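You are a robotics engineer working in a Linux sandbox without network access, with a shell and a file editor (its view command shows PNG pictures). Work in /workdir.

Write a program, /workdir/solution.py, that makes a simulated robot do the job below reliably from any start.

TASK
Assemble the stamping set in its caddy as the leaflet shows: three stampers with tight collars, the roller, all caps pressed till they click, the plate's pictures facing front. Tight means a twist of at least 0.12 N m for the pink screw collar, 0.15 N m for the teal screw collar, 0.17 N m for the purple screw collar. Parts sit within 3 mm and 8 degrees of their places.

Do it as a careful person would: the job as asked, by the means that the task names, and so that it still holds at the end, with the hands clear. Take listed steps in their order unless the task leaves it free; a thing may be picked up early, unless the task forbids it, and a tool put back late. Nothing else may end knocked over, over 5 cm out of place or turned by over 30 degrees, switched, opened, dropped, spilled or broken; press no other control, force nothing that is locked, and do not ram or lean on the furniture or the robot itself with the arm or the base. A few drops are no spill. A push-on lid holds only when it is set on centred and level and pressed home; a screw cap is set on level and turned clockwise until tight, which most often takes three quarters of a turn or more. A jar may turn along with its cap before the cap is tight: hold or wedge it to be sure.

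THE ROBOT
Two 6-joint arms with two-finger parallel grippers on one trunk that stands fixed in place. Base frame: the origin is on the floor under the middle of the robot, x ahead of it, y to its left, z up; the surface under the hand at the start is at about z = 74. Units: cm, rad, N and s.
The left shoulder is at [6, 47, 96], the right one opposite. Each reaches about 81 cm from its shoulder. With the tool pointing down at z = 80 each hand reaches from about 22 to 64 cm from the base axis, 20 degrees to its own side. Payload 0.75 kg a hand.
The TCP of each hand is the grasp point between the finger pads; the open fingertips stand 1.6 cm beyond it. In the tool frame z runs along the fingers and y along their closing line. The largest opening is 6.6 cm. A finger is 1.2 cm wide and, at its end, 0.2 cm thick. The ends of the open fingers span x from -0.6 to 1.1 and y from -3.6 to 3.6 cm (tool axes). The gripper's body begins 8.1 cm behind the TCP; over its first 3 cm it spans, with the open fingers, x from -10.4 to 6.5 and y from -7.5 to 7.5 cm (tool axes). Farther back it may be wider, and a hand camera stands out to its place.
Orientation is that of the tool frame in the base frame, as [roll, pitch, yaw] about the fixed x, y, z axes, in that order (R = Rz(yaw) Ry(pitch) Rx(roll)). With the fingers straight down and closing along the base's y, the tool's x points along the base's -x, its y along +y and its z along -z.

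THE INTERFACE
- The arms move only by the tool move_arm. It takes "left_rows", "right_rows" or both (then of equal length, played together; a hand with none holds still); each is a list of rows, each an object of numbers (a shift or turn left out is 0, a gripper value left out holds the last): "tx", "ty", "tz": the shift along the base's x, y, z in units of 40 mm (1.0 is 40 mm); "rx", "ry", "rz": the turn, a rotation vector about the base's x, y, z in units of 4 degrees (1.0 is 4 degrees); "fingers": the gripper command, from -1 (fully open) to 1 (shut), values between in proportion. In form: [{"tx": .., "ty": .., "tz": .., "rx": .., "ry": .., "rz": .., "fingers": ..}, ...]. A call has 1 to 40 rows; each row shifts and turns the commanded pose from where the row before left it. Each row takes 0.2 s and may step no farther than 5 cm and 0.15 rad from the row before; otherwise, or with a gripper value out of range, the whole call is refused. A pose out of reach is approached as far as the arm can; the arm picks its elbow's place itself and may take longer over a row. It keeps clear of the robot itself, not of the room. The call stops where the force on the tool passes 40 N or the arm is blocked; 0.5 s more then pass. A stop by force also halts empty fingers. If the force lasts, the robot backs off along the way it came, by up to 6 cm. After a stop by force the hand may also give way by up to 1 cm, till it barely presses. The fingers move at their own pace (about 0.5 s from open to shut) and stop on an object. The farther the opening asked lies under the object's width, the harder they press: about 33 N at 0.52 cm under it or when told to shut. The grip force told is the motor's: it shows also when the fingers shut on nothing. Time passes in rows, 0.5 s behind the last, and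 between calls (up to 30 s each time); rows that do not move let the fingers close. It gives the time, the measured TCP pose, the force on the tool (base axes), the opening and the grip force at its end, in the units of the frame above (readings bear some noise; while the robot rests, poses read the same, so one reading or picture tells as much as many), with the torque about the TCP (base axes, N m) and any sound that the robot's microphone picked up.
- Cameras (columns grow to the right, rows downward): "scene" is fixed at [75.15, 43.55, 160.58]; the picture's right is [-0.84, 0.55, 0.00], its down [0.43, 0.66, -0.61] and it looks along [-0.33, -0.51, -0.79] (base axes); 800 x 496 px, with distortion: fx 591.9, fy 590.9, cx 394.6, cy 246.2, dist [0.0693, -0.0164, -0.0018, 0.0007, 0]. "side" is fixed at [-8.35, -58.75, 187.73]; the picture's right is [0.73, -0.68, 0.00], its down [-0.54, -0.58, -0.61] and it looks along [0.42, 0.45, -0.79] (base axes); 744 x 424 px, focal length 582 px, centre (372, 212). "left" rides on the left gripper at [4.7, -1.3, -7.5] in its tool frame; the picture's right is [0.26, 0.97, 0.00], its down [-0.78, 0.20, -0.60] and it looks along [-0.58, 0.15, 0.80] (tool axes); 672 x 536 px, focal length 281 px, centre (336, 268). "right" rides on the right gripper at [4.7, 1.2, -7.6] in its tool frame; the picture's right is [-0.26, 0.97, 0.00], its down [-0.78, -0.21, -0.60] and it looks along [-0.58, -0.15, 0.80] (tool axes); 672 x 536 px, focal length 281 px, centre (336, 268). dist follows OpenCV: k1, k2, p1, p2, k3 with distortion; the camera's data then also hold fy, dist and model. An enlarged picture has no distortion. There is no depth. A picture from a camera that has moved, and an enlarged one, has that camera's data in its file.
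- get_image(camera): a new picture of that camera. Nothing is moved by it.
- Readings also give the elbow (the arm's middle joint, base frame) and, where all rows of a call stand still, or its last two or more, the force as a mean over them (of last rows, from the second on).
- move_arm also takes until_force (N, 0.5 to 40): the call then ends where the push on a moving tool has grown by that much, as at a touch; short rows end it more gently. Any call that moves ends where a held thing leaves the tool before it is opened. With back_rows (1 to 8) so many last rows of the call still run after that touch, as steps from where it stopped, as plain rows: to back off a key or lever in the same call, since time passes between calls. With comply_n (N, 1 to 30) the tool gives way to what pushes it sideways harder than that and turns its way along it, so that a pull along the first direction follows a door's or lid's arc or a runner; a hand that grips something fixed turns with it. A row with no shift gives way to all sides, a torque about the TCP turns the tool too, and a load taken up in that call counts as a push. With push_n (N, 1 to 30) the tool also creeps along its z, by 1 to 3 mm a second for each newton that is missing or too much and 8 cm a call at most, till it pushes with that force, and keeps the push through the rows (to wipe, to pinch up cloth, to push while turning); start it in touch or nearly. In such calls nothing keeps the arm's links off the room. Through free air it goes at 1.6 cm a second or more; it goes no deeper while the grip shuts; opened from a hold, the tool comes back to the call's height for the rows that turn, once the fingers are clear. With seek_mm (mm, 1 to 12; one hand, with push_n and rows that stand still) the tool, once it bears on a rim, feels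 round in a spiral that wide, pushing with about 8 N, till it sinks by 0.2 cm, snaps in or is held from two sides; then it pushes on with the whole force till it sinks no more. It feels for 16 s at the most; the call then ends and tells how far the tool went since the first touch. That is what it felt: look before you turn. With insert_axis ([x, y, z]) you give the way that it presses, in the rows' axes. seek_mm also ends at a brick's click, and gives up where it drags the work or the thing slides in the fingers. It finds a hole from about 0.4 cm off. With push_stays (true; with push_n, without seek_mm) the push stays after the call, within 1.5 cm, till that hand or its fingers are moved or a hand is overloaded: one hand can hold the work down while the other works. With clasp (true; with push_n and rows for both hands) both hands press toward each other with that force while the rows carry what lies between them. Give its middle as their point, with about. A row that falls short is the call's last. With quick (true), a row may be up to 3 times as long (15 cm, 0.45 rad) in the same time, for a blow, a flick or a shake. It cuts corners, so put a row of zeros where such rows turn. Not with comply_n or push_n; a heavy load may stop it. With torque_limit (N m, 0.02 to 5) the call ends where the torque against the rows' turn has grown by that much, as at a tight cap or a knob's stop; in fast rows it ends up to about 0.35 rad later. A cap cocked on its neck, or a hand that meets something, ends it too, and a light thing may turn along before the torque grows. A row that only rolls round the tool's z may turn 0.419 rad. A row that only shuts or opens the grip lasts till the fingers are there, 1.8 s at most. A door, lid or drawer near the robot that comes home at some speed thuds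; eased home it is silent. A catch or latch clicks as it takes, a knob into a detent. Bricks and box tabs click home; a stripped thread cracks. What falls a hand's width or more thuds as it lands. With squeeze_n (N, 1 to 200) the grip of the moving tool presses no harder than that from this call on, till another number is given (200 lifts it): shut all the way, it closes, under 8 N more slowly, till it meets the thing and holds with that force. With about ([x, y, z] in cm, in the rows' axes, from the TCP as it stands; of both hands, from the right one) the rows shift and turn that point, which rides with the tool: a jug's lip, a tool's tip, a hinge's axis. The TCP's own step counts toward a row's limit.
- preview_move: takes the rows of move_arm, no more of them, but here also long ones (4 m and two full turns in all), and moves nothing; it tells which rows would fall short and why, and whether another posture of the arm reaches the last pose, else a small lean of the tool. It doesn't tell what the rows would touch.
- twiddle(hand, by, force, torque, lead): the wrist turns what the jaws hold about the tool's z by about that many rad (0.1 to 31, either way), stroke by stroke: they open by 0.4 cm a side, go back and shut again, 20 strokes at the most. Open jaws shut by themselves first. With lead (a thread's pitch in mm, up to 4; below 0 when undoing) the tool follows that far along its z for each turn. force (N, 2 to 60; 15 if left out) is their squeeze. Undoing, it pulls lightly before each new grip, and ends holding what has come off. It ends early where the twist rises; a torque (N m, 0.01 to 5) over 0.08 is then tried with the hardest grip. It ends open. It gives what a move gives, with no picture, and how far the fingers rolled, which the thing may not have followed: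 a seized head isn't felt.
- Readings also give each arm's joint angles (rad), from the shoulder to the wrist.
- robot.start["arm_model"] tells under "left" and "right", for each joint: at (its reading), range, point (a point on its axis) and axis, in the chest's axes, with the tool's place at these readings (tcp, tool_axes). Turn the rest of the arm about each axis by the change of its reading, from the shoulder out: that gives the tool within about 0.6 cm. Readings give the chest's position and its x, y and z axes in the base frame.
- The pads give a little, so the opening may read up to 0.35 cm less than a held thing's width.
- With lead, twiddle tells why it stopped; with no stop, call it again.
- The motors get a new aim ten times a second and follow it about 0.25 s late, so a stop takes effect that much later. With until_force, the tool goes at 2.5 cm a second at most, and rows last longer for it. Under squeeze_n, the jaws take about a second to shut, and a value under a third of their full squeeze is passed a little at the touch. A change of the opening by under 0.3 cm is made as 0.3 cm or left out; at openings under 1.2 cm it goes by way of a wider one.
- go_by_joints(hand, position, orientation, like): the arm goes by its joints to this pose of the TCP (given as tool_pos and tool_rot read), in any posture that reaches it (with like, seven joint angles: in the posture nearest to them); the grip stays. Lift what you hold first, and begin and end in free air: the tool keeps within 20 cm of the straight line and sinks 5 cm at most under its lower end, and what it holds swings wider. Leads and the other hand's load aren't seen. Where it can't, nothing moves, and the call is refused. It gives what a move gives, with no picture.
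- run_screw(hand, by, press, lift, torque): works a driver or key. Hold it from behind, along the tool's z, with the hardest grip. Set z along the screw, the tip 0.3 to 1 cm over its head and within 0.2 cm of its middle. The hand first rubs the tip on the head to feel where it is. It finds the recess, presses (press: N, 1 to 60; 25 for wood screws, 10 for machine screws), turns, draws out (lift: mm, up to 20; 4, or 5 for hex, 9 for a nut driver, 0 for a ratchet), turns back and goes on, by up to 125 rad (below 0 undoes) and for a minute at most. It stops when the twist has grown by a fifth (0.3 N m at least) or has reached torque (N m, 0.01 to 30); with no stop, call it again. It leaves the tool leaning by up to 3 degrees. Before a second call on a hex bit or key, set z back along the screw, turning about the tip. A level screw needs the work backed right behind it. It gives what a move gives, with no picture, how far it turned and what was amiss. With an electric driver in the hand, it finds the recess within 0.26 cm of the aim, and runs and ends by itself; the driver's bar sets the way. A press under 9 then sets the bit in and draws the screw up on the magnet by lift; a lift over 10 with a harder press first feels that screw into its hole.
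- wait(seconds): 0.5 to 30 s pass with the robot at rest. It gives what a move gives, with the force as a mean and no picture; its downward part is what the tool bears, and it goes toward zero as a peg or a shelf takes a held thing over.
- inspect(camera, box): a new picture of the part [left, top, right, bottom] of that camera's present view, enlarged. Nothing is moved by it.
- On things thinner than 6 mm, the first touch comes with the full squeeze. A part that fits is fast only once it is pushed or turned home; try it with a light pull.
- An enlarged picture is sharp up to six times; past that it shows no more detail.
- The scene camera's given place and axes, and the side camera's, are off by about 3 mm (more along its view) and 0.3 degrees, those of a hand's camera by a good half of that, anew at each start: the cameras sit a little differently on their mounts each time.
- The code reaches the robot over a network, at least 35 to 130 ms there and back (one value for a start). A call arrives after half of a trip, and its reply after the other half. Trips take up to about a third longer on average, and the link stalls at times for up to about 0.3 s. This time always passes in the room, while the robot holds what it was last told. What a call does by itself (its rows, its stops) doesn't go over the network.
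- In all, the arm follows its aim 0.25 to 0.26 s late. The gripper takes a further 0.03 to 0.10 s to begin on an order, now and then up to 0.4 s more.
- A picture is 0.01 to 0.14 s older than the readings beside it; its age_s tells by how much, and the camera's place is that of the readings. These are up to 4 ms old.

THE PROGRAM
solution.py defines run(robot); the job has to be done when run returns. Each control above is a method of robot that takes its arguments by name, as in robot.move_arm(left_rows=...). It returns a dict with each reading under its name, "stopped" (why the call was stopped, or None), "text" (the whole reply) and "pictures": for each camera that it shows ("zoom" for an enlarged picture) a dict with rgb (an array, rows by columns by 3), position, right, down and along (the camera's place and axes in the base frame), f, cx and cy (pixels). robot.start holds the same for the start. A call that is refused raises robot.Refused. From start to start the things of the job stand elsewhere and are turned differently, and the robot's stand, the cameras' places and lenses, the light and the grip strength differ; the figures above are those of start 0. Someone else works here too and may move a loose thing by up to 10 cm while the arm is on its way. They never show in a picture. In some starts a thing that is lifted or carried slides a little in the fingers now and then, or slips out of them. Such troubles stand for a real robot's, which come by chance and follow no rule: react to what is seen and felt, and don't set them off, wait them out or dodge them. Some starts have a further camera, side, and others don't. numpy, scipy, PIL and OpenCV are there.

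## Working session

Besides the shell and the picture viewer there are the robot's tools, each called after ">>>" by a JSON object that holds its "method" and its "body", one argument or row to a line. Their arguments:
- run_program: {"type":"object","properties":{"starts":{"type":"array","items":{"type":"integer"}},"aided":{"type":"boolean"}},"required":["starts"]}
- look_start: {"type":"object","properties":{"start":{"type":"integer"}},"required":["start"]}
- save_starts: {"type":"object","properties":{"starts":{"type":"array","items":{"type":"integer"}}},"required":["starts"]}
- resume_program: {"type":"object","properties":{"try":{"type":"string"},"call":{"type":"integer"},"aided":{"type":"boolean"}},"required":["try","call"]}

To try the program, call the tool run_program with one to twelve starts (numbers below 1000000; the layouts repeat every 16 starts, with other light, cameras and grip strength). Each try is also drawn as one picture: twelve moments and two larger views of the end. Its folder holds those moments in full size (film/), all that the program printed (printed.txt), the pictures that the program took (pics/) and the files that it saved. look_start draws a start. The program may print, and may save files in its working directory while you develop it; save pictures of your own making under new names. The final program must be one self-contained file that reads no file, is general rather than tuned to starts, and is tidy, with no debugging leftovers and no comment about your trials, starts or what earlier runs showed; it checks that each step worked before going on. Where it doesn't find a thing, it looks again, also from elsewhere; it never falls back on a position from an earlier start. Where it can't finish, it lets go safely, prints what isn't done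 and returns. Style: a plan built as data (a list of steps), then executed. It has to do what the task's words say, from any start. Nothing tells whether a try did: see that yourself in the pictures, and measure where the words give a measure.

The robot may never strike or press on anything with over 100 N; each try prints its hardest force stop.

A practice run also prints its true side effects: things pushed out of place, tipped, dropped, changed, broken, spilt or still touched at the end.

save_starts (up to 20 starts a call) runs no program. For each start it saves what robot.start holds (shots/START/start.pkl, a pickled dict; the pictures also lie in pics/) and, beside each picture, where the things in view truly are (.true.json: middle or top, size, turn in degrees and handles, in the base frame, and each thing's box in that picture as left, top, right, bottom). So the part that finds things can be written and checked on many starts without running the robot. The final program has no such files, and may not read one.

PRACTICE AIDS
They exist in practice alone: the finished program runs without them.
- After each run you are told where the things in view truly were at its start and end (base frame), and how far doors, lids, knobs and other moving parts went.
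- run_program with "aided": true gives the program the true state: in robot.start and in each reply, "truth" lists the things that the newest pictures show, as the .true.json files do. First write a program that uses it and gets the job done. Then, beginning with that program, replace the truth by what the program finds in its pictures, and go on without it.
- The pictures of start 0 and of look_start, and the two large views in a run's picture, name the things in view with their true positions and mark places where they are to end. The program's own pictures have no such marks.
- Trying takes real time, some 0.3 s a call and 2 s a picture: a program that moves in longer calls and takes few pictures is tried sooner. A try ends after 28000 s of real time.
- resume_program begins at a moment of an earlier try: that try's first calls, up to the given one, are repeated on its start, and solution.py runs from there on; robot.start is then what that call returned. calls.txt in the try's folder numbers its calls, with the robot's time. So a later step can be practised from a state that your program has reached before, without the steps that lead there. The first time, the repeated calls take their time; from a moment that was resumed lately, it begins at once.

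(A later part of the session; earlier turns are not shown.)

```bash
cd /workdir; ls; wc -l src/*; cat src/70_work.py
```

```text
build.py
dev
pics
runs
shots
solution.py
src
start0
tmp
   100 src/10_geometry.py
   130 src/20_arm.py
   291 src/30_view.py
   177 src/35_caddy.py
   181 src/40_parts.py
   126 src/45_scene.py
   336 src/46_find.py
   237 src/50_hand.py
   268 src/55_planner.py
   275 src/60_rig.py
   551 src/70_work.py
  2672 total
# ---------------------------------------------------------------- the plan

@dataclass(frozen=True)
class Step:
    """What to do with a part of a unit; within a stage, the units may go in any order.

    The part's foot is to be at the seat, in the caddy's frame; it first meets its base (or the caddy)
    higher by entry. Twist is the least that counts as tight, in N m.
    """
    stage: int
    unit: str
    action: str
    part: str
    base: str = None
    seat: tuple = (0, 0, 0)
    entry: float = 0.0
    twist: float = 0.0

    def __str__(self):
        return f"{self.action.replace('_', ' ')} the {self.part}"


STAMPERS = {'purple': 0.17, 'teal': 0.15, 'pink': 0.12}
THREAD_PITCH, THREAD_LENGTH = 0.2, 0.55
PLAN = [
    *(Step(1, colour, 'put', f'{colour} barrel', None, (*SOCKETS[colour], -1.6), 1.6) for colour in STAMPERS),
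    *(Step(2, colour, 'put', f'{colour} jelly', f'{colour} barrel', (*SOCKETS[colour], 2.8), 0.8) for colour in STAMPERS),
    *(step for colour, twist in STAMPERS.items() for step in (
        Step(3, colour, 'put', f'{colour} collar', f'{colour} barrel', (*SOCKETS[colour], 2.8 + THREAD_LENGTH), 0.85),
        Step(3, colour, 'tighten', f'{colour} collar', f'{colour} barrel', (*SOCKETS[colour], 2.8), twist=twist))),
    *(step for colour in STAMPERS for step in (
        Step(4, colour, 'put', f'{colour} cap', f'{colour} collar', (*SOCKETS[colour], 4.08), 0.9),
        Step(4, colour, 'press', f'{colour} cap', f'{colour} collar', (*SOCKETS[colour], 3.91)))),
    Step(5, 'roller', 'put', 'handle', None, (*SOCKETS['yellow'], -2.0), 2.0),
    Step(6, 'roller', 'put', 'roll', 'handle', (*SOCKETS['yellow'], 3.9), 5.7),
    Step(6, 'roller', 'put', 'end cap', 'handle', (*SOCKETS['yellow'], 9.0), 0.6),
    Step(6, 'roller', 'press', 'end cap', 'handle', (*SOCKETS['yellow'], 8.9)),
    Step(7, 'plate', 'put', 'plate', None, (*SLOT_MIDDLE, -SLOT_DEPTH), SLOT_DEPTH),
    Step(7, 'plate', 'push_home', 'plate', None, (*SLOT_MIDDLE, -SLOT_DEPTH)),
]
MOST_TRIES, MOST_SLIDE = 9, 0.7
SQUEEZES = {'jelly': 15, 'cap': 20, 'roll': 20}
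PRESSING_FORCES = (8, 14, 19, 24, 28, 32)
# The height over its seat from which a part that is let go settles by itself.
SETTLES_FROM = {'barrel': 1.25, 'jelly': 0.5, 'collar': 0.65, 'cap': 0.42, 'roll': 1.0}
# The plate is guided home between fingers this far apart, once it is this deep in its slot.
GUIDING_GAP, GUIDED_FROM = 0.6, 0.6
# Where to aim, try by try: beyond the seat as the hand's camera sees it, to its left, and a barrel's spin.
AIMS = ((0, 0, 0), (-0.1, 0, 0), (0.14, 0, 0), (0, 0.14, 0.1), (0, -0.14, -0.1), (-0.22, 0, 0), (0.28, 0, 0),
        (0, 0, 0.5))


# ---------------------------------------------------------------- the work

class Assembler(Rig):
    """Carries out the steps."""

    def __init__(self, robot):
        super().__init__(robot)
        self.done, self.tries = set(), Counter()
        self.turned, self.fast = {}, set()

    def stack(self, spot, but=None):
        return tuple(part for part in self.scene.standing([but]) if part.placed and norm((part.middle - spot)[:2]) < 2)

    def seat_of(self, step):
        return self.scene.caddy @ shift(step.seat)

    def seats_for(self, step):
        """The ways to set a part in. Far away, the plate is set in a little, leaning toward the robot, and slides home."""
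        seat = self.seat_of(step)
        seats = [Place(seat, step.entry, self.stack(seat[:3, 3]), is_seat=True)]
        if step.part == 'plate':
            seats += [Place(leaning_in_slot(seat, lean, depth), depth, value=3 * (SLOT_DEPTH - depth), is_seat=True)
                      for lean, depth in ((2.5, 1.5), (5, 1.3), (7, 1.1), (8.5, 0.95))]
        return seats

    def sits(self, step):
        """Whether a part, as last seen, is in its seat. One that was screwed or clicked on is not taken off again."""
        part, seat = self.scene.parts[step.part], self.seat_of(step)
        if part in self.fast or self.turned.get(part, 0) > np.pi:
            return part.shape.alike(seat, part.pose)
        off, tilt = part.middle - part.shape.middle_at(seat), angle_between(part.pose[:3, 2], Z)
        most_tilt = rad(4 if step.action == 'press' else 8)
        return norm(off[:2]) < (0.6 if step.base else 0.45) and abs(off[2]) < 0.3 and tilt < most_tilt

    @staticmethod
    def grips(hand, grip):
        return -0.5 - abs(grip.skew) < hand.opening - grip.width < 0.35 + 4 * abs(grip.skew) and hand.opening > 0.04

    def check_grip(self, hand, grip):
        if not self.grips(hand, grip):
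            raise Trouble(f'the fingers are {hand.opening:.1f} cm apart and do not hold the part')

    @staticmethod
    def check_hold(hand, place):
        if place.is_seat and (hand.slide > MOST_SLIDE or hand.hold_in_doubt):
            raise Trouble(f'the {hand.part.name} has slid in the fingers')

    def let_go(self, hand, grip, rise):
        hand.relax()
        hand.set_fingers(opening_for(grip))
        hand.part = None
        hand.rise(rise)

    def approach(self, route):
        """Brings a hand over a loose part and measures it from there; gives the grasp."""
        part = route.part
        for attempt in range(5):
            grasp = route.choose_grasp()
            hand, seen = grasp.hand, part.pose
            self.travel(hand, lookout(grasp.tool, grasp.rise + 2))
            hand.set_fingers(opening_for(grasp.grip))
            self.locate(hand, part)
            if not part.shape.alike(seen, part.pose):
                continue
            better = route.choose_grasp()
            if better.hand is hand and norm(twist_to(hand.pose, better.tool)[3:]) < 0.5:
                grasp, seen = better, part.pose
            elif attempt < 2:
                continue
            hand.set_fingers(opening_for(grasp.grip))
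            hand.land(shift(grasp.rise * Z) @ grasp.tool, tolerance=0.12, tries=2)
            self.locate(hand, part)
            if part.shape.alike(seen, part.pose):
                return replace(grasp, tool=part.shape.carry_along(grasp.tool, seen, part.pose))
            hand.rise(2.0)
        raise Trouble(f'the {part.name} looks different each time')

    def pick(self, part, grasp, origin):
        """Takes up a part and measures how it sits in the fingers. A jelly is not to be held by its flange."""
        hand, grip = grasp.hand, grasp.grip
        for higher in (0.0, 0.3, 0.6):
            if higher:
                hand.set_fingers(opening_for(grip))
            self.come_down(hand, shift(higher * part.pose[:3, 2]) @ grasp.tool, grasp.rise)
            hand.set_fingers(0.0, SQUEEZES.get(part.shape.kind, FULL_SQUEEZE))
            if part.shape.kind != 'jelly' or not 0.02 < hand.opening - grip.width < 0.4:
                break
        self.check_grip(hand, grip)
        hold = inv(hand.pose) @ part.pose
        hand.part, hand.hold = part, shift(-(hold @ np.r_[0, grip.aside, grip.height, 1])[1] * Y) @ hold
        hand.bumped, part.tumbled = False, False
        self.fast.discard(part)
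        self.turned.pop(part, None)
        self.measure_held(hand, self.look(hand), grounded=True)
        hand.glide(shift((origin.entry + 2.0) * Z) @ hand.pose, 0.6)
        self.check_grip(hand, grip)
        self.measure_held(hand, self.look(hand))

    def drag(self, part, grasp, move, pose):
        """Draws a part that is barely within reach over the ground, so that it cannot drop from so poor a grasp."""
        hand = grasp.hand
        self.come_down(hand, grasp.tool, grasp.rise)
        hand.set_fingers(0.0, SQUEEZES.get(part.shape.kind, FULL_SQUEEZE))
        self.check_grip(hand, grasp.grip)
        goal, part.tumbled = move @ hand.pose, True
        hand.rise(DRAG_HEIGHT)
        hand.glide(goal, 0.5)
        hand.rise(-DRAG_HEIGHT)
        part.pose = pose
        self.let_go(hand, grasp.grip, grasp.rise)

    @staticmethod
    def come_down(hand, tool, rise):
        """Brings the open fingers down round a part."""
        hand.land(shift(rise * Z) @ tool, tolerance=0.12, tries=2)
        hand.glide(shift(0.5 * Z) @ tool, 0.6)
        miss = apply(hand.pose, PAD[None])[0] - apply(tool, PAD[None])[0] - 0.5 * Z
        if miss[2] > 0.6:
            raise Trouble('the fingers have met something on the way down')
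        hand.glide(shift(-miss) @ tool, 0.3)

    def stray(self, view, part, height):
        """How far a placed part's axis is off at this height; where the caddy shows, small readings are noise."""
        sighting = self.finder.fit_standing(view, part, part.pose)
        on_axis = np.r_[part.pose[:2, 3], height]
        off = (apply(sighting.pose @ inv(part.pose), on_axis[None])[0] - on_axis) * [1, 1, 0]
        return off * (sighting.support > 0.45) * (ramp(norm(off), 0.2, 0.45) if view.registered else 1.0)

    def line_up(self, hand, place, aim, base):
        """Holds the part just over its place, as the hand's camera sees both; gives the goal, or None if it is not reached."""
        for attempt in range(6):
            view = self.look(hand)
            self.measure_held(hand, view)
            self.check_hold(hand, place)
            goal = shift(self.stray(view, base, aim[2, 3])) @ aim if base else aim
            over = shift((place.entry + 0.45) * Z) @ goal
            error = twist_to(over, hand.part.pose)
            loosely = 1 + 0.3 * attempt if place.entry else 5
            if attempt and norm(error[:2]) < 0.06 * loosely and abs(error[2]) < 0.2 * loosely and norm(error[3:]) < 0.03 * loosely:
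                return goal
            if attempt < 5:
                hand.land(over @ inv(hand.hold), hand.hold[:3, 3], tolerance=0.05 if place.entry else 0.3)
        return goal if norm(error[:2]) < 0.4 or not place.entry else None

    @staticmethod
    def lower(hand, goal, height, twist, push=0.0):
        """Lowers the held part in one smooth move, turning it clockwise; gives the height over its goal that it comes to."""
        top = (hand.pose_at(hand.intent) @ hand.hold)[2, 3] - goal[2, 3]
        heights, angles = np.linspace((top, 0), (height, twist), 7)[1:].T
        hand.follow(hand.joints_for(shift(heights[:, None] * Z) @ goal @ turn(Z, -angles) @ inv(hand.hold)), 0.3, 0.04, push)
        return (hand.pose @ hand.hold)[2, 3] - goal[2, 3]

    def room_to_turn(self, hand, pose):
        """How far the hand can turn the part that it holds clockwise from this pose."""
        angles, axis = rad(np.arange(5, 91, 5)), pose[:3, 3]
        tools = shift(axis) @ turn(Z, -angles) @ shift(-axis) @ pose @ inv(hand.hold)
        costs = station_cost(self.scene, hand, tools, hand.opening + FINGER_ROOM, 3.0, self.stack(axis), hand.part)
        return max(angles[np.isfinite(np.cumsum(costs))], default=0.0)

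    def insert(self, hand, place, goal):
        """Lowers the held part a little way in and, while it follows, on to its goal; gives its height over that.

        A collar is turned meanwhile, which lets it slip over the jelly. Once a part is in, the hand yields to its guide.
        """
        twist = 0.4 * self.room_to_turn(hand, goal) if place.is_seat and hand.part.shape.kind == 'collar' else 0.0
        most_lag = 0.35
        for height in (*np.arange(place.entry - 0.55, 0.2, -0.8), -0.1):
            reached = self.lower(hand, goal, height, twist)
            if twist and reached - height > most_lag and reached > SETTLES_FROM['collar']:
                hand.relax()
                goal = goal @ turn(Z, -twist)
                reached = self.lower(hand, goal, reached - 0.15, twist, push=8.0)
            if reached - height > most_lag:
                break
            goal = shift(((hand.pose @ hand.hold)[:3, 3] - goal[:3, 3]) * [1, 1, 0]) @ goal @ turn(Z, -twist)
            most_lag, twist = 0.5, 0.7 * twist
        return reached

    def guide_home(self, hand, step):
        """Lets the plate slide down its slot between the barely opened fingers, which stand it upright."""
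        hand.relax()
        hand.set_fingers(GUIDING_GAP)
        seat, start = self.seat_of(step), hand.pose
        across = apply(inv(seat) @ start, PAD[None])[0, 0]
        for sway in (0.05, -0.15):
            hand.glide(shift((sway - across) * seat[:3, 0]) @ start, 0.2)

    def set_down(self, route, step, grasp, places):
        """Sets the held part in the best of these places, aiming a little differently each time that it is held up."""
        hand, part = grasp.hand, route.part
        for beyond, left, spin in AIMS:
            self.check_grip(hand, grasp.grip)
            place, goal = route.choose_place(hand, grasp.grip, places)
            if place is None:
                place, goal = places[-1], grasp.tool @ hand.hold
                lowest = apply(np.array([place.pose, goal]), part.shape.points)[..., 2].min(1)
                goal = shift((lowest[0] - lowest[1]) * Z) @ goal
            self.check_hold(hand, place)
            tool = goal @ inv(hand.hold)
            self.travel(hand, shift((place.entry + 2.0) * Z) @ tool)
            ahead = unit((tool[:3, :3] @ (PAD - hand.model.mount[:3, 3])) * [1, 1, 0])
            aim = nudge(goal, np.r_[beyond * ahead + left * np.cross(Z, ahead), spin * Z * (part.shape.kind == 'barrel')])
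            goal = self.line_up(hand, place, aim, self.scene.parts.get(step.base) if place.is_seat else None)
            if goal is not None:
                self.caddy_touched |= place.is_seat
                height = self.insert(hand, place, goal)
                if place.is_seat and part.shape.kind == 'plate' and place.entry - height > GUIDED_FROM:
                    self.guide_home(hand, step)
                    return place
                if height < SETTLES_FROM.get(part.shape.kind, 0.3) or not place.entry:
                    return place
                hand.bumped = True
                hand.relax()
                hand.glide(shift((place.entry + 1.5 - height) * Z) @ hand.pose, 0.6)
            self.measure_held(hand, self.look(hand))
        raise Trouble(f'the {part.name} does not go in')

    def deliver(self, route, step, grasp, origin):
        """Sets the held part in its seat, or down for another grasp; if that fails, back where it came from."""
        hand, part = grasp.hand, route.part
        places = [place for place in route.places if not place.is_seat or abs(grasp.grip.skew) < MOST_SKEW]
        try:
            place = self.set_down(route, step, grasp, places + [origin])
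        except Trouble:
            if self.grips(hand, grasp.grip):
                hand.rise(2.0)
                self.set_down(route, step, grasp, [origin])
            raise
        part.pose, part.placed = hand.pose @ hand.hold, place.is_seat
        if place.is_seat and part.shape.kind == 'collar':
            self.start_thread(hand, part)
        self.let_go(hand, grasp.grip, route.rise(place, grasp.grip))

    def put(self, step):
        part = self.scene.parts[step.part]
        if part.placed:
            return
        if part.pose is None:
            raise Trouble(f'the {part.name} is not to be seen')
        route = Route(self.scene, self.hands, part, self.seats_for(step))
        for _ in range(7):
            grasp, heard = self.approach(route), len(self.link.sounds)
            if self.sits(step):
                return self.count_as_placed(step)
            if dragging := route.choose_drag(grasp):
                self.drag(part, grasp, *dragging)
                continue
            origin = route.origin()
            self.pick(part, grasp, origin)
            part.expect_at(self.seat_of(step))
            self.deliver(route, step, grasp, origin)
            if part.placed:
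                if part.shape.kind == 'cap' and self.clicked(heard):
                    self.fast.add(part)
                return self.count_as_placed(step) if part.shape.kind == 'plate' else self.check_seated(grasp.hand, step)
        raise Trouble(f'the {part.name} could not be brought to its place')

    def clicked(self, since):
        return any('snap' in sound for sound in self.link.sounds[since:])

    def count_as_placed(self, step):
        part = self.scene.parts[step.part]
        part.pose, part.placed = make_pose(self.seat_of(step)[:3, 3], set_upright(part.pose)), True

    def inspect(self, step):
        """Takes a view of a seat from the front."""
        top = self.seat_of(step)[:3, 3] + SHAPES[step.part].height * Z
        hand, tool = choose_press(self.scene, self.hands, top + 2 * Z, self.stack(top), facing=1.5)
        self.travel(hand, lookout(tool, 3.0))
        hand.set_fingers(FULL_OPENING)
        return self.look(hand)

    def measure_seated(self, view, step):
        """Measures a part that should stand in its seat; tells whether it shows there."""
        part = self.scene.parts[step.part]
        self.count_as_placed(step)
        sighting = self.finder.fit_berthed(view, part, part.pose)
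        if sighting.support > 0.45:
            part.pose = sighting.pose
        return max(sighting.score, sighting.support) >= LEAST_SCORE

    def check_seated(self, hand, step):
        """Looks whether a part stands in its seat and, if it does not seem to, once more from the front."""
        part = self.scene.parts[step.part]
        self.count_as_placed(step)
        hand.glide(hand.pose_at(hand.intent) @ shift(-1.0 * Z))
        if not (self.measure_seated(self.look(hand), step) and self.sits(step)):
            self.count_as_placed(step)
            if not self.measure_seated(self.inspect(step), step):
                raise Trouble(f'the {part.name} does not show in its place')
            if not self.sits(step):
                self.undo(part)
                raise Trouble(f'the {part.name} does not sit right')
        self.count_as_placed(step)

    def turn_about(self, hand, start, axis, angles):
        """Turns the hand clockwise from its start pose about the vertical through the axis, following the thread."""
        screwing = shift(axis - THREAD_PITCH * angles[:, None] / (2 * np.pi) * Z) @ turn(Z, -angles) @ shift(-axis)
        hand.follow(hand.joints_for(screwing @ start), 2.0, 0.1, push=2)

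    def start_thread(self, hand, collar):
        """Gives a collar that has just been set on its first turn, as far as the hand has room."""
        self.turned[collar] = min(self.room_to_turn(hand, collar.pose), rad(45))
        self.turn_about(hand, hand.pose, collar.pose[:3, 3], np.linspace(0, self.turned[collar], 10)[1:])

    @staticmethod
    def resistance(hand):
        """The twist, in N m, that works against a clockwise turn."""
        return -hand.reading('moment') @ hand.pose[:3, 2]

    def stroke(self, hand, collar, axis, sweep, target):
        """Turns a gripped collar by up to the sweep, the slower the nearer the thread's end; tells whether it is tight."""
        start, angle, firm = hand.pose, 0.0, 0.0
        while angle < sweep - 0.01:
            turns = self.turned[collar] / (2 * np.pi)
            step = min(rad(3 if firm else 45 if turns < 2.2 else 15 if turns < 2.8 else 7.5), sweep - angle)
            self.turn_about(hand, start, axis, np.linspace(angle, angle + step, 7)[1:])
            angle, self.turned[collar] = angle + step, self.turned[collar] + step
            resistance = self.resistance(hand)
            if resistance > target + (0.0 if firm else 0.15):
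                return True
            firm = firm + step if resistance > 0.11 else 0.0
            if firm > rad(35) and resistance > 0.7 * target:
                return True
        return False

    def tighten(self, step):
        collar = self.scene.parts[step.part]
        if collar in self.fast:
            return
        self.turned.setdefault(collar, 0.0)
        grip, stack = Grip(0.7, 2 * collar.shape.radius), self.stack(collar.middle)
        axis = self.seat_of(step)[:3, 3]
        hand, first, sweep = choose_stroke(self.scene, self.hands, axis + (grip.height + 0.2) * Z, opening_for(grip), stack)
        self.travel(hand, lookout(first, 4.5))
        hand.set_fingers(opening_for(grip))
        self.look(hand)
        hand.land(shift(2.5 * Z) @ first, tolerance=0.12, tries=2)
        centring = self.stray(self.look(hand), collar, axis[2])
        axis, first = axis + centring, shift(centring - 0.2 * Z) @ first
        for count in itertools.count():
            left = max(THREAD_LENGTH - THREAD_PITCH * self.turned[collar] / (2 * np.pi), 0)
            tool = shift(left * Z) @ first
            if count:
                back = shift(axis) @ turn(Z, np.linspace(-sweep, 0, 13)[1:]) @ shift(-axis) @ tool
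                hand.follow(hand.joints_for(back))
            else:
                hand.glide(tool, 0.6)
            hand.restate()
            clockwise = np.r_[np.cross(-Z, tool[:3, 3] - axis), -Z] * rad(5)
            hand.land(tool, tolerance=0.15, tries=2, onward=clockwise)
            hand.set_fingers(0.0)
            self.check_grip(hand, grip)
            self.caddy_touched = True
            tight = self.stroke(hand, collar, axis, sweep, 2 * step.twist + 0.05)
            hand.relax()
            hand.set_fingers(opening_for(grip))
            collar.pose = make_pose(axis + left * Z, collar.pose[:3, :3])
            if tight:
                self.fast.add(collar)
                break
            if self.turned[collar] > 5 * 2 * np.pi:
                raise Trouble(f'the {collar.name} does not come tight')
        hand.rise(3.0)
        self.check_seated(hand, step)

    def push_down(self, spot, point, forces, facing=0.0):
        """Pushes on a spot with this point of the shut fingers, harder and harder; gives the hand and whether it clicked."""
        hand, tool = choose_press(self.scene, self.hands, spot, self.stack(spot), point, facing)
        heard = len(self.link.sounds)
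        self.travel(hand, lookout(tool, 4.0))
        hand.set_fingers(0.0)
        self.look(hand)
        hand.land(shift(0.6 * Z) @ tool, point, tolerance=0.1, tries=3)
        self.caddy_touched = True
        hand.glide(shift(-0.15 * Z) @ tool, 0.3)
        for force in forces:
            if not self.clicked(heard) and norm(hand.reading('contact_force')) < 34:
                hand.follow([hand.intent], 0.5, push=force)
        hand.follow([hand.intent], 0.8)
        hand.rise(2.5)
        hand.set_fingers(FULL_OPENING)
        return hand, self.clicked(heard)

    def press(self, step):
        """Presses a cap till it clicks; one that has clicked as it was set on is pressed home all the same."""
        cap = self.scene.parts[step.part]
        top = apply(cap.pose, cap.shape.height * Z[None])[0]
        hand, clicked = self.push_down(top, FINGERTIP, PRESSING_FORCES)
        if clicked:
            self.fast.add(cap)
        self.check_seated(hand, step)
        if cap not in self.fast:
            raise Trouble(f'the {cap.name} did not click')

    def push_home(self, step):
        """Measures the plate with the fixed cameras; while it is wedged in its slot, pushes its higher corner down."""
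        plate, ends = self.scene.parts[step.part], np.array([-Y, Y])
        for force in (3, 6, 10, None):
            views, seat = sum(self.overview(), []), self.seat_of(step)
            sighting = max((self.finder.fit_wedged(view, plate, seat) for view in self.finder.best_views(views, plate.shape, seat)),
                           key=lambda s: s.score)
            plate.pose = sighting.pose
            heights = apply(plate.pose, 3 * ends)[:, 2] - seat[2, 3]
            if sighting.score < LEAST_SCORE or angle_between(plate.pose[:3, 2], Z) > rad(18):
                break
            if heights.max() < 0.3:
                return self.count_as_placed(step)
            if force:
                self.push_down(apply(plate.pose, 2.2 * ends + plate.shape.height * Z)[heights.argmax()], FINGER_END, [force], 0.5)
        self.undo(plate)
        raise Trouble('the plate does not go home')

    def undo(self, part):
        """Counts a part as loose again, and the steps with it and those that build on it as open."""
        first, part.tumbled = next(step for step in PLAN if step.part == part.name), True
        for step in PLAN[PLAN.index(first):]:
            if step.unit == first.unit:
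                self.done.discard(step)
                self.scene.parts[step.part].placed = False

    def back_off(self):
        """Opens the fingers and takes the hands clear."""
        for hand in self.hands:
            if hand.parked:
                continue
            if hand.part:
                hand.part.pose, hand.part.tumbled = hand.pose @ hand.hold, True
                hand.part = None
            hand.relax()
            hand.set_fingers(min(hand.opening + FINGER_ROOM, FULL_OPENING))
            hand.rise(5.0)
            self.park(hand)

    def review(self):
        """Finds the loose parts anew. A placed part that does not show counts as loose only if it is found elsewhere."""
        groups, missing = self.overview(), {}
        for name in dict.fromkeys(step.unit for step in PLAN):
            parts = [self.scene.parts[step.part] for step in PLAN if step.unit == name and step.action == 'put']
            for part in reversed([part for part in parts if part.placed]):
                if self.finder.judge(sum(groups, []), part) > 0.3:
                    break
                missing[part], part.placed = part.pose, False
                part.expect_at(part.pose)
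        self.survey(groups)
        strays = [part for part, pose in missing.items() if part.score > FAIR_SCORE and not part.shape.alike(pose, part.pose)]
        for part, pose in missing.items():
            if part not in strays:
                part.pose, part.placed = pose, True
        for part in strays:
            self.undo(part)

    def next_step(self):
        """The open step to take now: one that has failed waits for the others, and parts far away are fetched first."""
        def urgency(step):
            part = self.scene.parts[step.part]
            far = part.pose is not None and min(norm(part.middle - hand.model.shoulder) for hand in self.hands) > FAR_AWAY
            return step.stage, self.tries[step], step.action == 'put', not far

        firsts = {}
        for step in PLAN:
            if step not in self.done:
                firsts.setdefault(step.unit, step)
        return min((step for step in firsts.values() if self.tries[step] < MOST_TRIES), key=urgency, default=None)

    def assemble(self):
        self.prepare()
        while step := self.next_step():
            self.tries[step] += 1
            try:
                getattr(self, step.action)(step)
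                self.done.add(step)
                if self.next_step():
                    continue
            except SETBACKS as trouble:
                print(f'{step}: {trouble}')
            for recovery in (self.back_off, self.review):
                insist(recovery)


def insist(action):
    """Tries an action up to three times."""
    for _ in range(2):
        try:
            return action()
        except SETBACKS as trouble:
            print(trouble)
    return action()


def run(robot):
    assembler = Assembler(robot)
    try:
        assembler.assemble()
    except SETBACKS as trouble:
        print(f'giving up: {trouble}')
    for step in PLAN:
        if step not in assembler.done:
            print(f'not done: {step}')
```

```bash
cd /workdir; cat src/55_planner.py
```

```text
# ---------------------------------------------------------------- choosing grasps

SPINS, LEANS = rad(np.arange(0, 360, 15)), rad(np.arange(-150, 151, 7.5))
MOST_TILT, MOST_SKEW, FINGER_ROOM, REGRASP_COST = rad(62), rad(12), 1.7, 7.0
FAR_AWAY, DRAG_HEIGHT = 70.0, 0.3
# An elbow that is bent less than this moves the hand in jerks.
SUPPLE_ELBOW = 0.85
JOINT_COMFORT = np.array([0.2, 0.2, 0.3, 0.8, 0.3, 0.4])


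def opening_for(grip):
    return min(grip.width + FINGER_ROOM + 8 * abs(grip.skew), FULL_OPENING)


def lookout(tool, rise):
    """A pose this much higher than the tool's, from which its camera still sees what lay between the fingers."""
    return shift(rise * (1 + 0.5 * tool[..., 2, 2:3]) * Z) @ tool @ shift(-0.5 * rise * Z)


def squeeze_cost(room, least, ample, weight):
    return np.where(room < least, np.inf, weight * ramp(room, ample, least) ** 2)


def station_cost(scene, hand, tools, opening, rise, stack, carried=None, strained=False):
    """How bad it is to bring the tool straight down, from this high, to each of these poses.

    The parts of the stack are the ones worked on; the fingers may come close to them.
    Strained, the arm goes right up to its joints' limits and the camera's housing may graze the caddy.
    """
    tilts = np.arccos(np.clip(-tools[:, 2, 2], -1, 1))
    costs = np.where(tilts > MOST_TILT, np.inf, 0.6 * (tilts / MOST_TILT) ** 2 + 4 * np.abs(tools[:, 2, 1]))
    outline, worst = gripper_points(opening), np.zeros(len(tools))
    give = 0.7 * strained * (outline[:, 0] > 6)
    for station in (tools, shift(0.4 * rise * Z) @ tools, shift(rise * Z) @ tools, lookout(tools, rise + 2)):
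        alive = np.flatnonzero(np.isfinite(costs + worst))
        q = hand.model.solve(station[alive])
        cost = squeeze_cost((np.minimum(q - JOINT_LOW, JOINT_HIGH - q) + 0.032 * strained) / JOINT_COMFORT, 0, 1, 2.5).sum(1)
        reached = np.isfinite(cost)
        points = apply(station[alive[reached]], outline)
        cost[reached] += squeeze_cost((scene.over_ground(points, stack) + give).min(1), 0.1, 0.45 + 0.7 * strained, 3)
        cost[reached] += squeeze_cost(scene.to_obstacles(points, [carried, *stack], 1.6).min(1), 0.25, 1.6, 5)
        worst[alive] = np.maximum(worst[alive], cost)
    return costs + worst


def grasps_on(shape):
    """Tool poses in a part's frame, by grip, spin and lean, and what speaks against each.

    The plate is held flat between the pads, with its larger part on the camera's side.
    """
    poses, costs = [], []
    for grip in shape.grips:
        tools = shift(grip.height * Z + grip.aside * Y) @ tool_frame(SPINS[:, None], LEANS) @ shift(-PAD - grip.short * Z)
        fits = shape_distance(shape, np.eye(4), apply(tools, finger_points(grip.width + 0.2))).min(-1) > 0
        if shape.kind == 'plate':
            fits &= (np.abs(tools[..., 0, 1]) > 0.99) & (tools[..., 1, 0] * grip.aside < 0)
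        poses.append(tools)
        costs.append(np.where(fits, grip.cost, np.inf))
    return np.array(poses), np.array(costs)


@dataclass(eq=False)
class Place:
    """Where a part may be put: its pose, how deep it sinks in there, on what, and the cost still to come."""
    pose: np.ndarray
    entry: float = 0.0
    stack: tuple = ()
    value: float = 0.0
    is_seat: bool = False


@dataclass
class Grasp:
    hand: Hand
    tool: np.ndarray
    grip: Grip
    rise: float
    strained: bool = False


class Route:
    """Chooses the hand and the grasp that take a part to its seat, by way of rests on the board if need be."""

    def __init__(self, scene, hands, part, seats):
        self.scene, self.hands, self.part, self.places = scene, hands, part, list(seats)
        self.grasps, self.dislikes = grasps_on(part.shape)
        self.onward = np.min([self.fold(self.table(seat)) + seat.value for seat in seats], 0)

    def rise(self, place, grip):
        """How far the hand has to come up to clear the part, or for the part to come clear."""
        top = apply(place.pose, self.part.shape.points)[:, 2].max()
        return max(top - apply(place.pose, grip.height * Z[None])[0, 2] + 1.6, place.entry + 0.6)

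    def cost(self, hand, place, tools, grip):
        """How bad these poses are. At a seat the camera should see well; of the plate, only the blue back shows well."""
        there = Part(self.part.name, self.part.shape, place.pose)

        def station(poses):
            return station_cost(self.scene, hand, poses, opening_for(grip), self.rise(place, grip),
                                (there, *place.stack), self.part)

        costs = station(tools)
        if place.is_seat and self.part.shape.kind == 'plate':
            costs += 5 * ((inv(place.pose) @ tools @ hand.model.mount)[:, 0, 3] < 0)
            costs += 5 * ramp(hand.model.solve(tools)[:, 2], SUPPLE_ELBOW, SUPPLE_ELBOW - 0.25)
        elif place.is_seat:
            sight = unit(tools[:, :3, :3] @ (hand.model.mount[:3, 3] - PAD))
            costs += np.minimum(((np.arcsin(sight[:, 2]) - rad(38)) / rad(25)) ** 2, 2.5)
            costs += ramp(tools[:, 2, 0], 0, 0.5) + 1.5 * ramp(tools[:, 2, 2], -0.75, -0.45)
            if self.part.shape.kind in ('collar', 'cap'):
                costs += 12 * ramp(hand.model.solve(tools)[:, 2], SUPPLE_ELBOW, SUPPLE_ELBOW - 0.25)
            if self.part.shape.kind == 'collar':
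                for angle, most in ((-45, 3), (-80, 1)):
                    costs += np.minimum(station(place.pose @ turn(Z, rad(angle)) @ inv(place.pose) @ tools), most)
        return costs

    def table(self, place):
        """The cost of every hand and grasp for the part in this place."""
        costs = np.full((len(self.hands), *self.dislikes.shape), np.inf)
        for (h, hand), (g, grip) in itertools.product(enumerate(self.hands), enumerate(self.part.shape.grips)):
            usable = np.isfinite(self.dislikes[g])
            costs[h, g][usable] = self.cost(hand, place, place.pose @ self.grasps[g][usable], grip)
        return costs

    def fold(self, costs):
        """The costs if the part may be put down with any spin that leaves it the same."""
        period = max(1, round(self.part.shape.symmetry / SPINS[1]))
        return np.tile(costs.reshape(*costs.shape[:2], -1, period, len(LEANS)).min(2), (len(SPINS) // period, 1))

    def free_spots(self):
        """A few spots on the board with the most room round them."""
        grid = np.array(list(itertools.product(np.arange(-17, 7, 1.5), np.arange(-28, 29, 2.0), [BOARD_TOP])))
        spots = apply(self.scene.board, grid)
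        room = np.min([self.scene.to_obstacles(spots + Z, [self.part], 7.0), -self.scene.inset(CADDY_BOX, spots),
                       self.scene.inset(BOARD_BOX, spots) + 1], 0)
        chosen = []
        for index in np.argsort(-room):
            if room[index] > self.part.shape.radius + 1 and all(norm(spots[index] - spot) > 9 for spot in chosen):
                chosen.append(spots[index])
        return chosen[:5]

    def add_rests(self, tilts):
        """Brings rests on the board into play, each valued by the cheapest way on from there."""
        shape, rests = self.part.shape, []
        for spot, tilt in itertools.product(self.free_spots(), tilts):
            for yaw in rad(np.arange(0, 360, 30)) if tilt else [0.0]:
                pose = shape.resting(spot, rad(tilt), yaw)
                points = apply(pose, shape.points)
                if min(self.scene.to_obstacles(points, [self.part]).min(), -self.scene.inset(CADDY_BOX, points).max(),
                       self.scene.inset(BOARD_BOX, points).min() + 0.5) > 0.8:
                    rests.append(Place(pose))
        tables = [self.table(rest) for rest in rests]
        for _ in range(3):
            for rest, table in zip(rests, tables):
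                rest.value = (table + self.dislikes + self.onward).min() + REGRASP_COST * (1 if rest.pose[2, 2] > 0.9 else 1.3)
                self.onward = np.minimum(self.onward, self.fold(table) + rest.value)
        self.places += [rest for rest in rests if np.isfinite(rest.value)]

    def choose_grasp(self):
        """The best grasp for the part as it lies; a hand that is at work likes to stay as it is."""
        place, shape = self.origin(), self.part.shape
        taking = self.table(place) + self.dislikes
        for h, hand in enumerate(self.hands):
            if not hand.parked and norm(hand.pose[:3, 3] - self.part.middle) < 15:
                turned = norm(twist_to(hand.pose, place.pose @ self.grasps)[..., 3:], axis=-1)
                taking[h] += np.minimum(2 * turned, 1.0) - 1.0
        if (taking + self.onward).min() > REGRASP_COST + 3 and all(place.is_seat for place in self.places):
            self.add_rests([tilt for tilt in shape.rests[:2] if tilt == 0 or place.pose[2, 2] < 0.7])
        totals = taking + self.onward
        if not np.isfinite(totals.min()):
            return self.strained_grasp(place)
        h, g, s, k = np.unravel_index(totals.argmin(), totals.shape)
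        return Grasp(self.hands[h], place.pose @ self.grasps[g, s, k], shape.grips[g], self.rise(place, shape.grips[g]))

    def strained_grasp(self, place):
        """A grasp at the very limit of reach. It may come askew to the part, good enough to fetch it nearer."""
        shape = self.part.shape
        frames = tool_frame(*np.meshgrid(rad(np.arange(0, 360, 5)), rad(np.arange(-60, 61, 2)), rad(np.arange(-40, 41, 8))))
        skews = np.arcsin(np.clip(frames[..., :3, 1] @ place.pose[:3, 2], -1, 1))
        frames, skews = frames[np.abs(skews) < rad(45)], skews[np.abs(skews) < rad(45)]
        stack = (Part(self.part.name, shape, place.pose), *place.stack)
        for short in (0.2, 0.5, 0.8, 1.1):
            options = []
            for hand, grip in itertools.product(self.hands, shape.grips if shape.kind != 'plate' else []):
                heights, rise = grip.height + (shape.height / 2 - grip.height) * np.abs(skews) / rad(100), self.rise(place, grip)
                tools = shift(apply(place.pose, heights[:, None] * Z) + 0.3 * Z) @ frames @ shift(-PAD - short * Z)
                costs = station_cost(self.scene, hand, tools, FULL_OPENING, rise, stack, self.part, True) + (skews / MOST_SKEW) ** 2
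                best = costs.argmin()
                options.append((costs[best], Grasp(hand, tools[best], replace(grip, height=heights[best], skew=skews[best]), rise, True)))
            cost, grasp = min(options, key=lambda option: option[0], default=(np.inf, None))
            if np.isfinite(cost):
                return grasp
        raise Trouble(f'no grasp takes the {self.part.name} to its place')

    def choose_drag(self, grasp):
        """The level move that brings a far part nearest to the hand's shoulder by a free way, and its pose then; or None."""
        part, hand, pad = self.part, grasp.hand, apply(grasp.tool, PAD[None])[0]
        if not grasp.strained or norm(pad - hand.model.shoulder) < FAR_AWAY:
            return None
        squared = shift(pad) @ turn(unit(np.cross(grasp.tool[:3, 1], part.pose[:3, 2])), grasp.grip.skew) @ shift(-pad) @ part.pose
        twists = np.array(list(itertools.product(range(-8, 9), range(-8, 9), [0], [0], [0], (0, -0.2, 0.2, -0.4, 0.4))))
        gains = norm(pad - hand.model.shoulder) - norm(pad + twists[:, :3] - hand.model.shoulder, axis=1)
        merits = gains - 0.1 * norm(twists[:, :3], axis=1) ** 1.5 - np.abs(twists[:, 5])
        for twist in twists[np.argsort(-merits)[:np.sum(merits > 0.3)]]:
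            moves = nudge(shift(pad), np.linspace(0, 1, 9)[:, None] * twist) @ shift(DRAG_HEIGHT * Z - pad)
            points = apply(moves @ squared, part.shape.points)
            room = np.minimum(self.scene.over_ground(points), self.scene.to_obstacles(points, [part])).min(1)
            if room.min() > min(room[0], DRAG_HEIGHT) - 0.1 and np.isfinite(
                    station_cost(self.scene, hand, moves[2:] @ grasp.tool, FULL_OPENING, 0.5, (), part, True)).all():
                return moves[-1], shift(-DRAG_HEIGHT * Z) @ moves[-1] @ squared
        return None

    def origin(self):
        """The part's present place; it may stand in a holder or sit askew in its seat."""
        seat = self.places[0]
        if self.part.shape.alike(seat.pose, self.part.pose):
            return Place(self.part.pose, seat.entry, seat.stack, value=100.0)
        return Place(self.part.pose, 2.0 if self.scene.to_holders(self.part.pose[:3, 3]) < 0.5 else 0.0, value=100.0)

    def choose_place(self, hand, grip, places):
        """The best of these places for the part as it is held, and the pose that it is to have there."""
        shape, best = self.part.shape, (np.inf, None, None)
        for place in sorted(places, key=lambda place: place.value):
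            if place.value < best[0]:
                keyed = shape.symmetry and (place.entry or shape.kind == 'plate')
                spins = turn(Z, np.arange(0, 2 * np.pi - 0.01, shape.symmetry if keyed else rad(7.5)))
                costs = self.cost(hand, place, place.pose @ spins @ inv(hand.hold), grip) + place.value
                if costs.min() < best[0]:
                    best = (costs.min(), place, place.pose @ spins[costs.argmin()])
        return best[1:]


def work_poses(scene, hand, spot, point, opening, stack):
    """Tool poses, by tilt and azimuth, that put a point of the tool on a spot, and their costs."""
    azimuths = heading(spot - hand.model.shoulder) + rad(np.arange(-90, 91, 7.5))
    tools = shift(spot) @ tool_frame(azimuths, rad(np.arange(10, 41, 6))[:, None]) @ shift(-point)
    costs = station_cost(scene, hand, tools.reshape(-1, 4, 4), opening, 2.5, stack)
    return tools, costs.reshape(tools.shape[:2])


def choose_stroke(scene, hands, spot, opening, stack):
    """The hand, its first pose and the angle for clockwise strokes about the vertical through a spot."""
    options = []
    for hand in hands:
        tools, costs = work_poses(scene, hand, spot, PAD, opening, stack)
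        for steps in (4, 6, 8, 10, 12, 14):
            worst = np.lib.stride_tricks.sliding_window_view(costs, steps + 1, axis=1).max(-1)
            tilt, last = np.unravel_index(worst.argmin(), worst.shape)
            options.append((worst.min() + 30 / steps, hand, tools[tilt, last + steps], steps * rad(7.5)))
    cost, *choice = min(options, key=lambda option: option[0])
    if not np.isfinite(cost):
        raise Trouble('no hand has room to turn the collar')
    return choice


def choose_press(scene, hands, spot, stack, point=FINGERTIP, facing=0.0):
    """The hand and its pose for pressing a spot with the shut fingers; facing weighs the wish to come from the front."""
    options = []
    for hand in hands:
        tools, costs = work_poses(scene, hand, spot + 0.6 * Z, point, 0.0, stack)
        costs += facing * heading(tools[..., :3, 2]) ** 2
        options.append((costs.min(), hand, shift(-0.6 * Z) @ tools[np.unravel_index(costs.argmin(), costs.shape)]))
    cost, *choice = min(options, key=lambda option: option[0])
    if not np.isfinite(cost):
        raise Trouble('no hand has room to press')
    return choice
```

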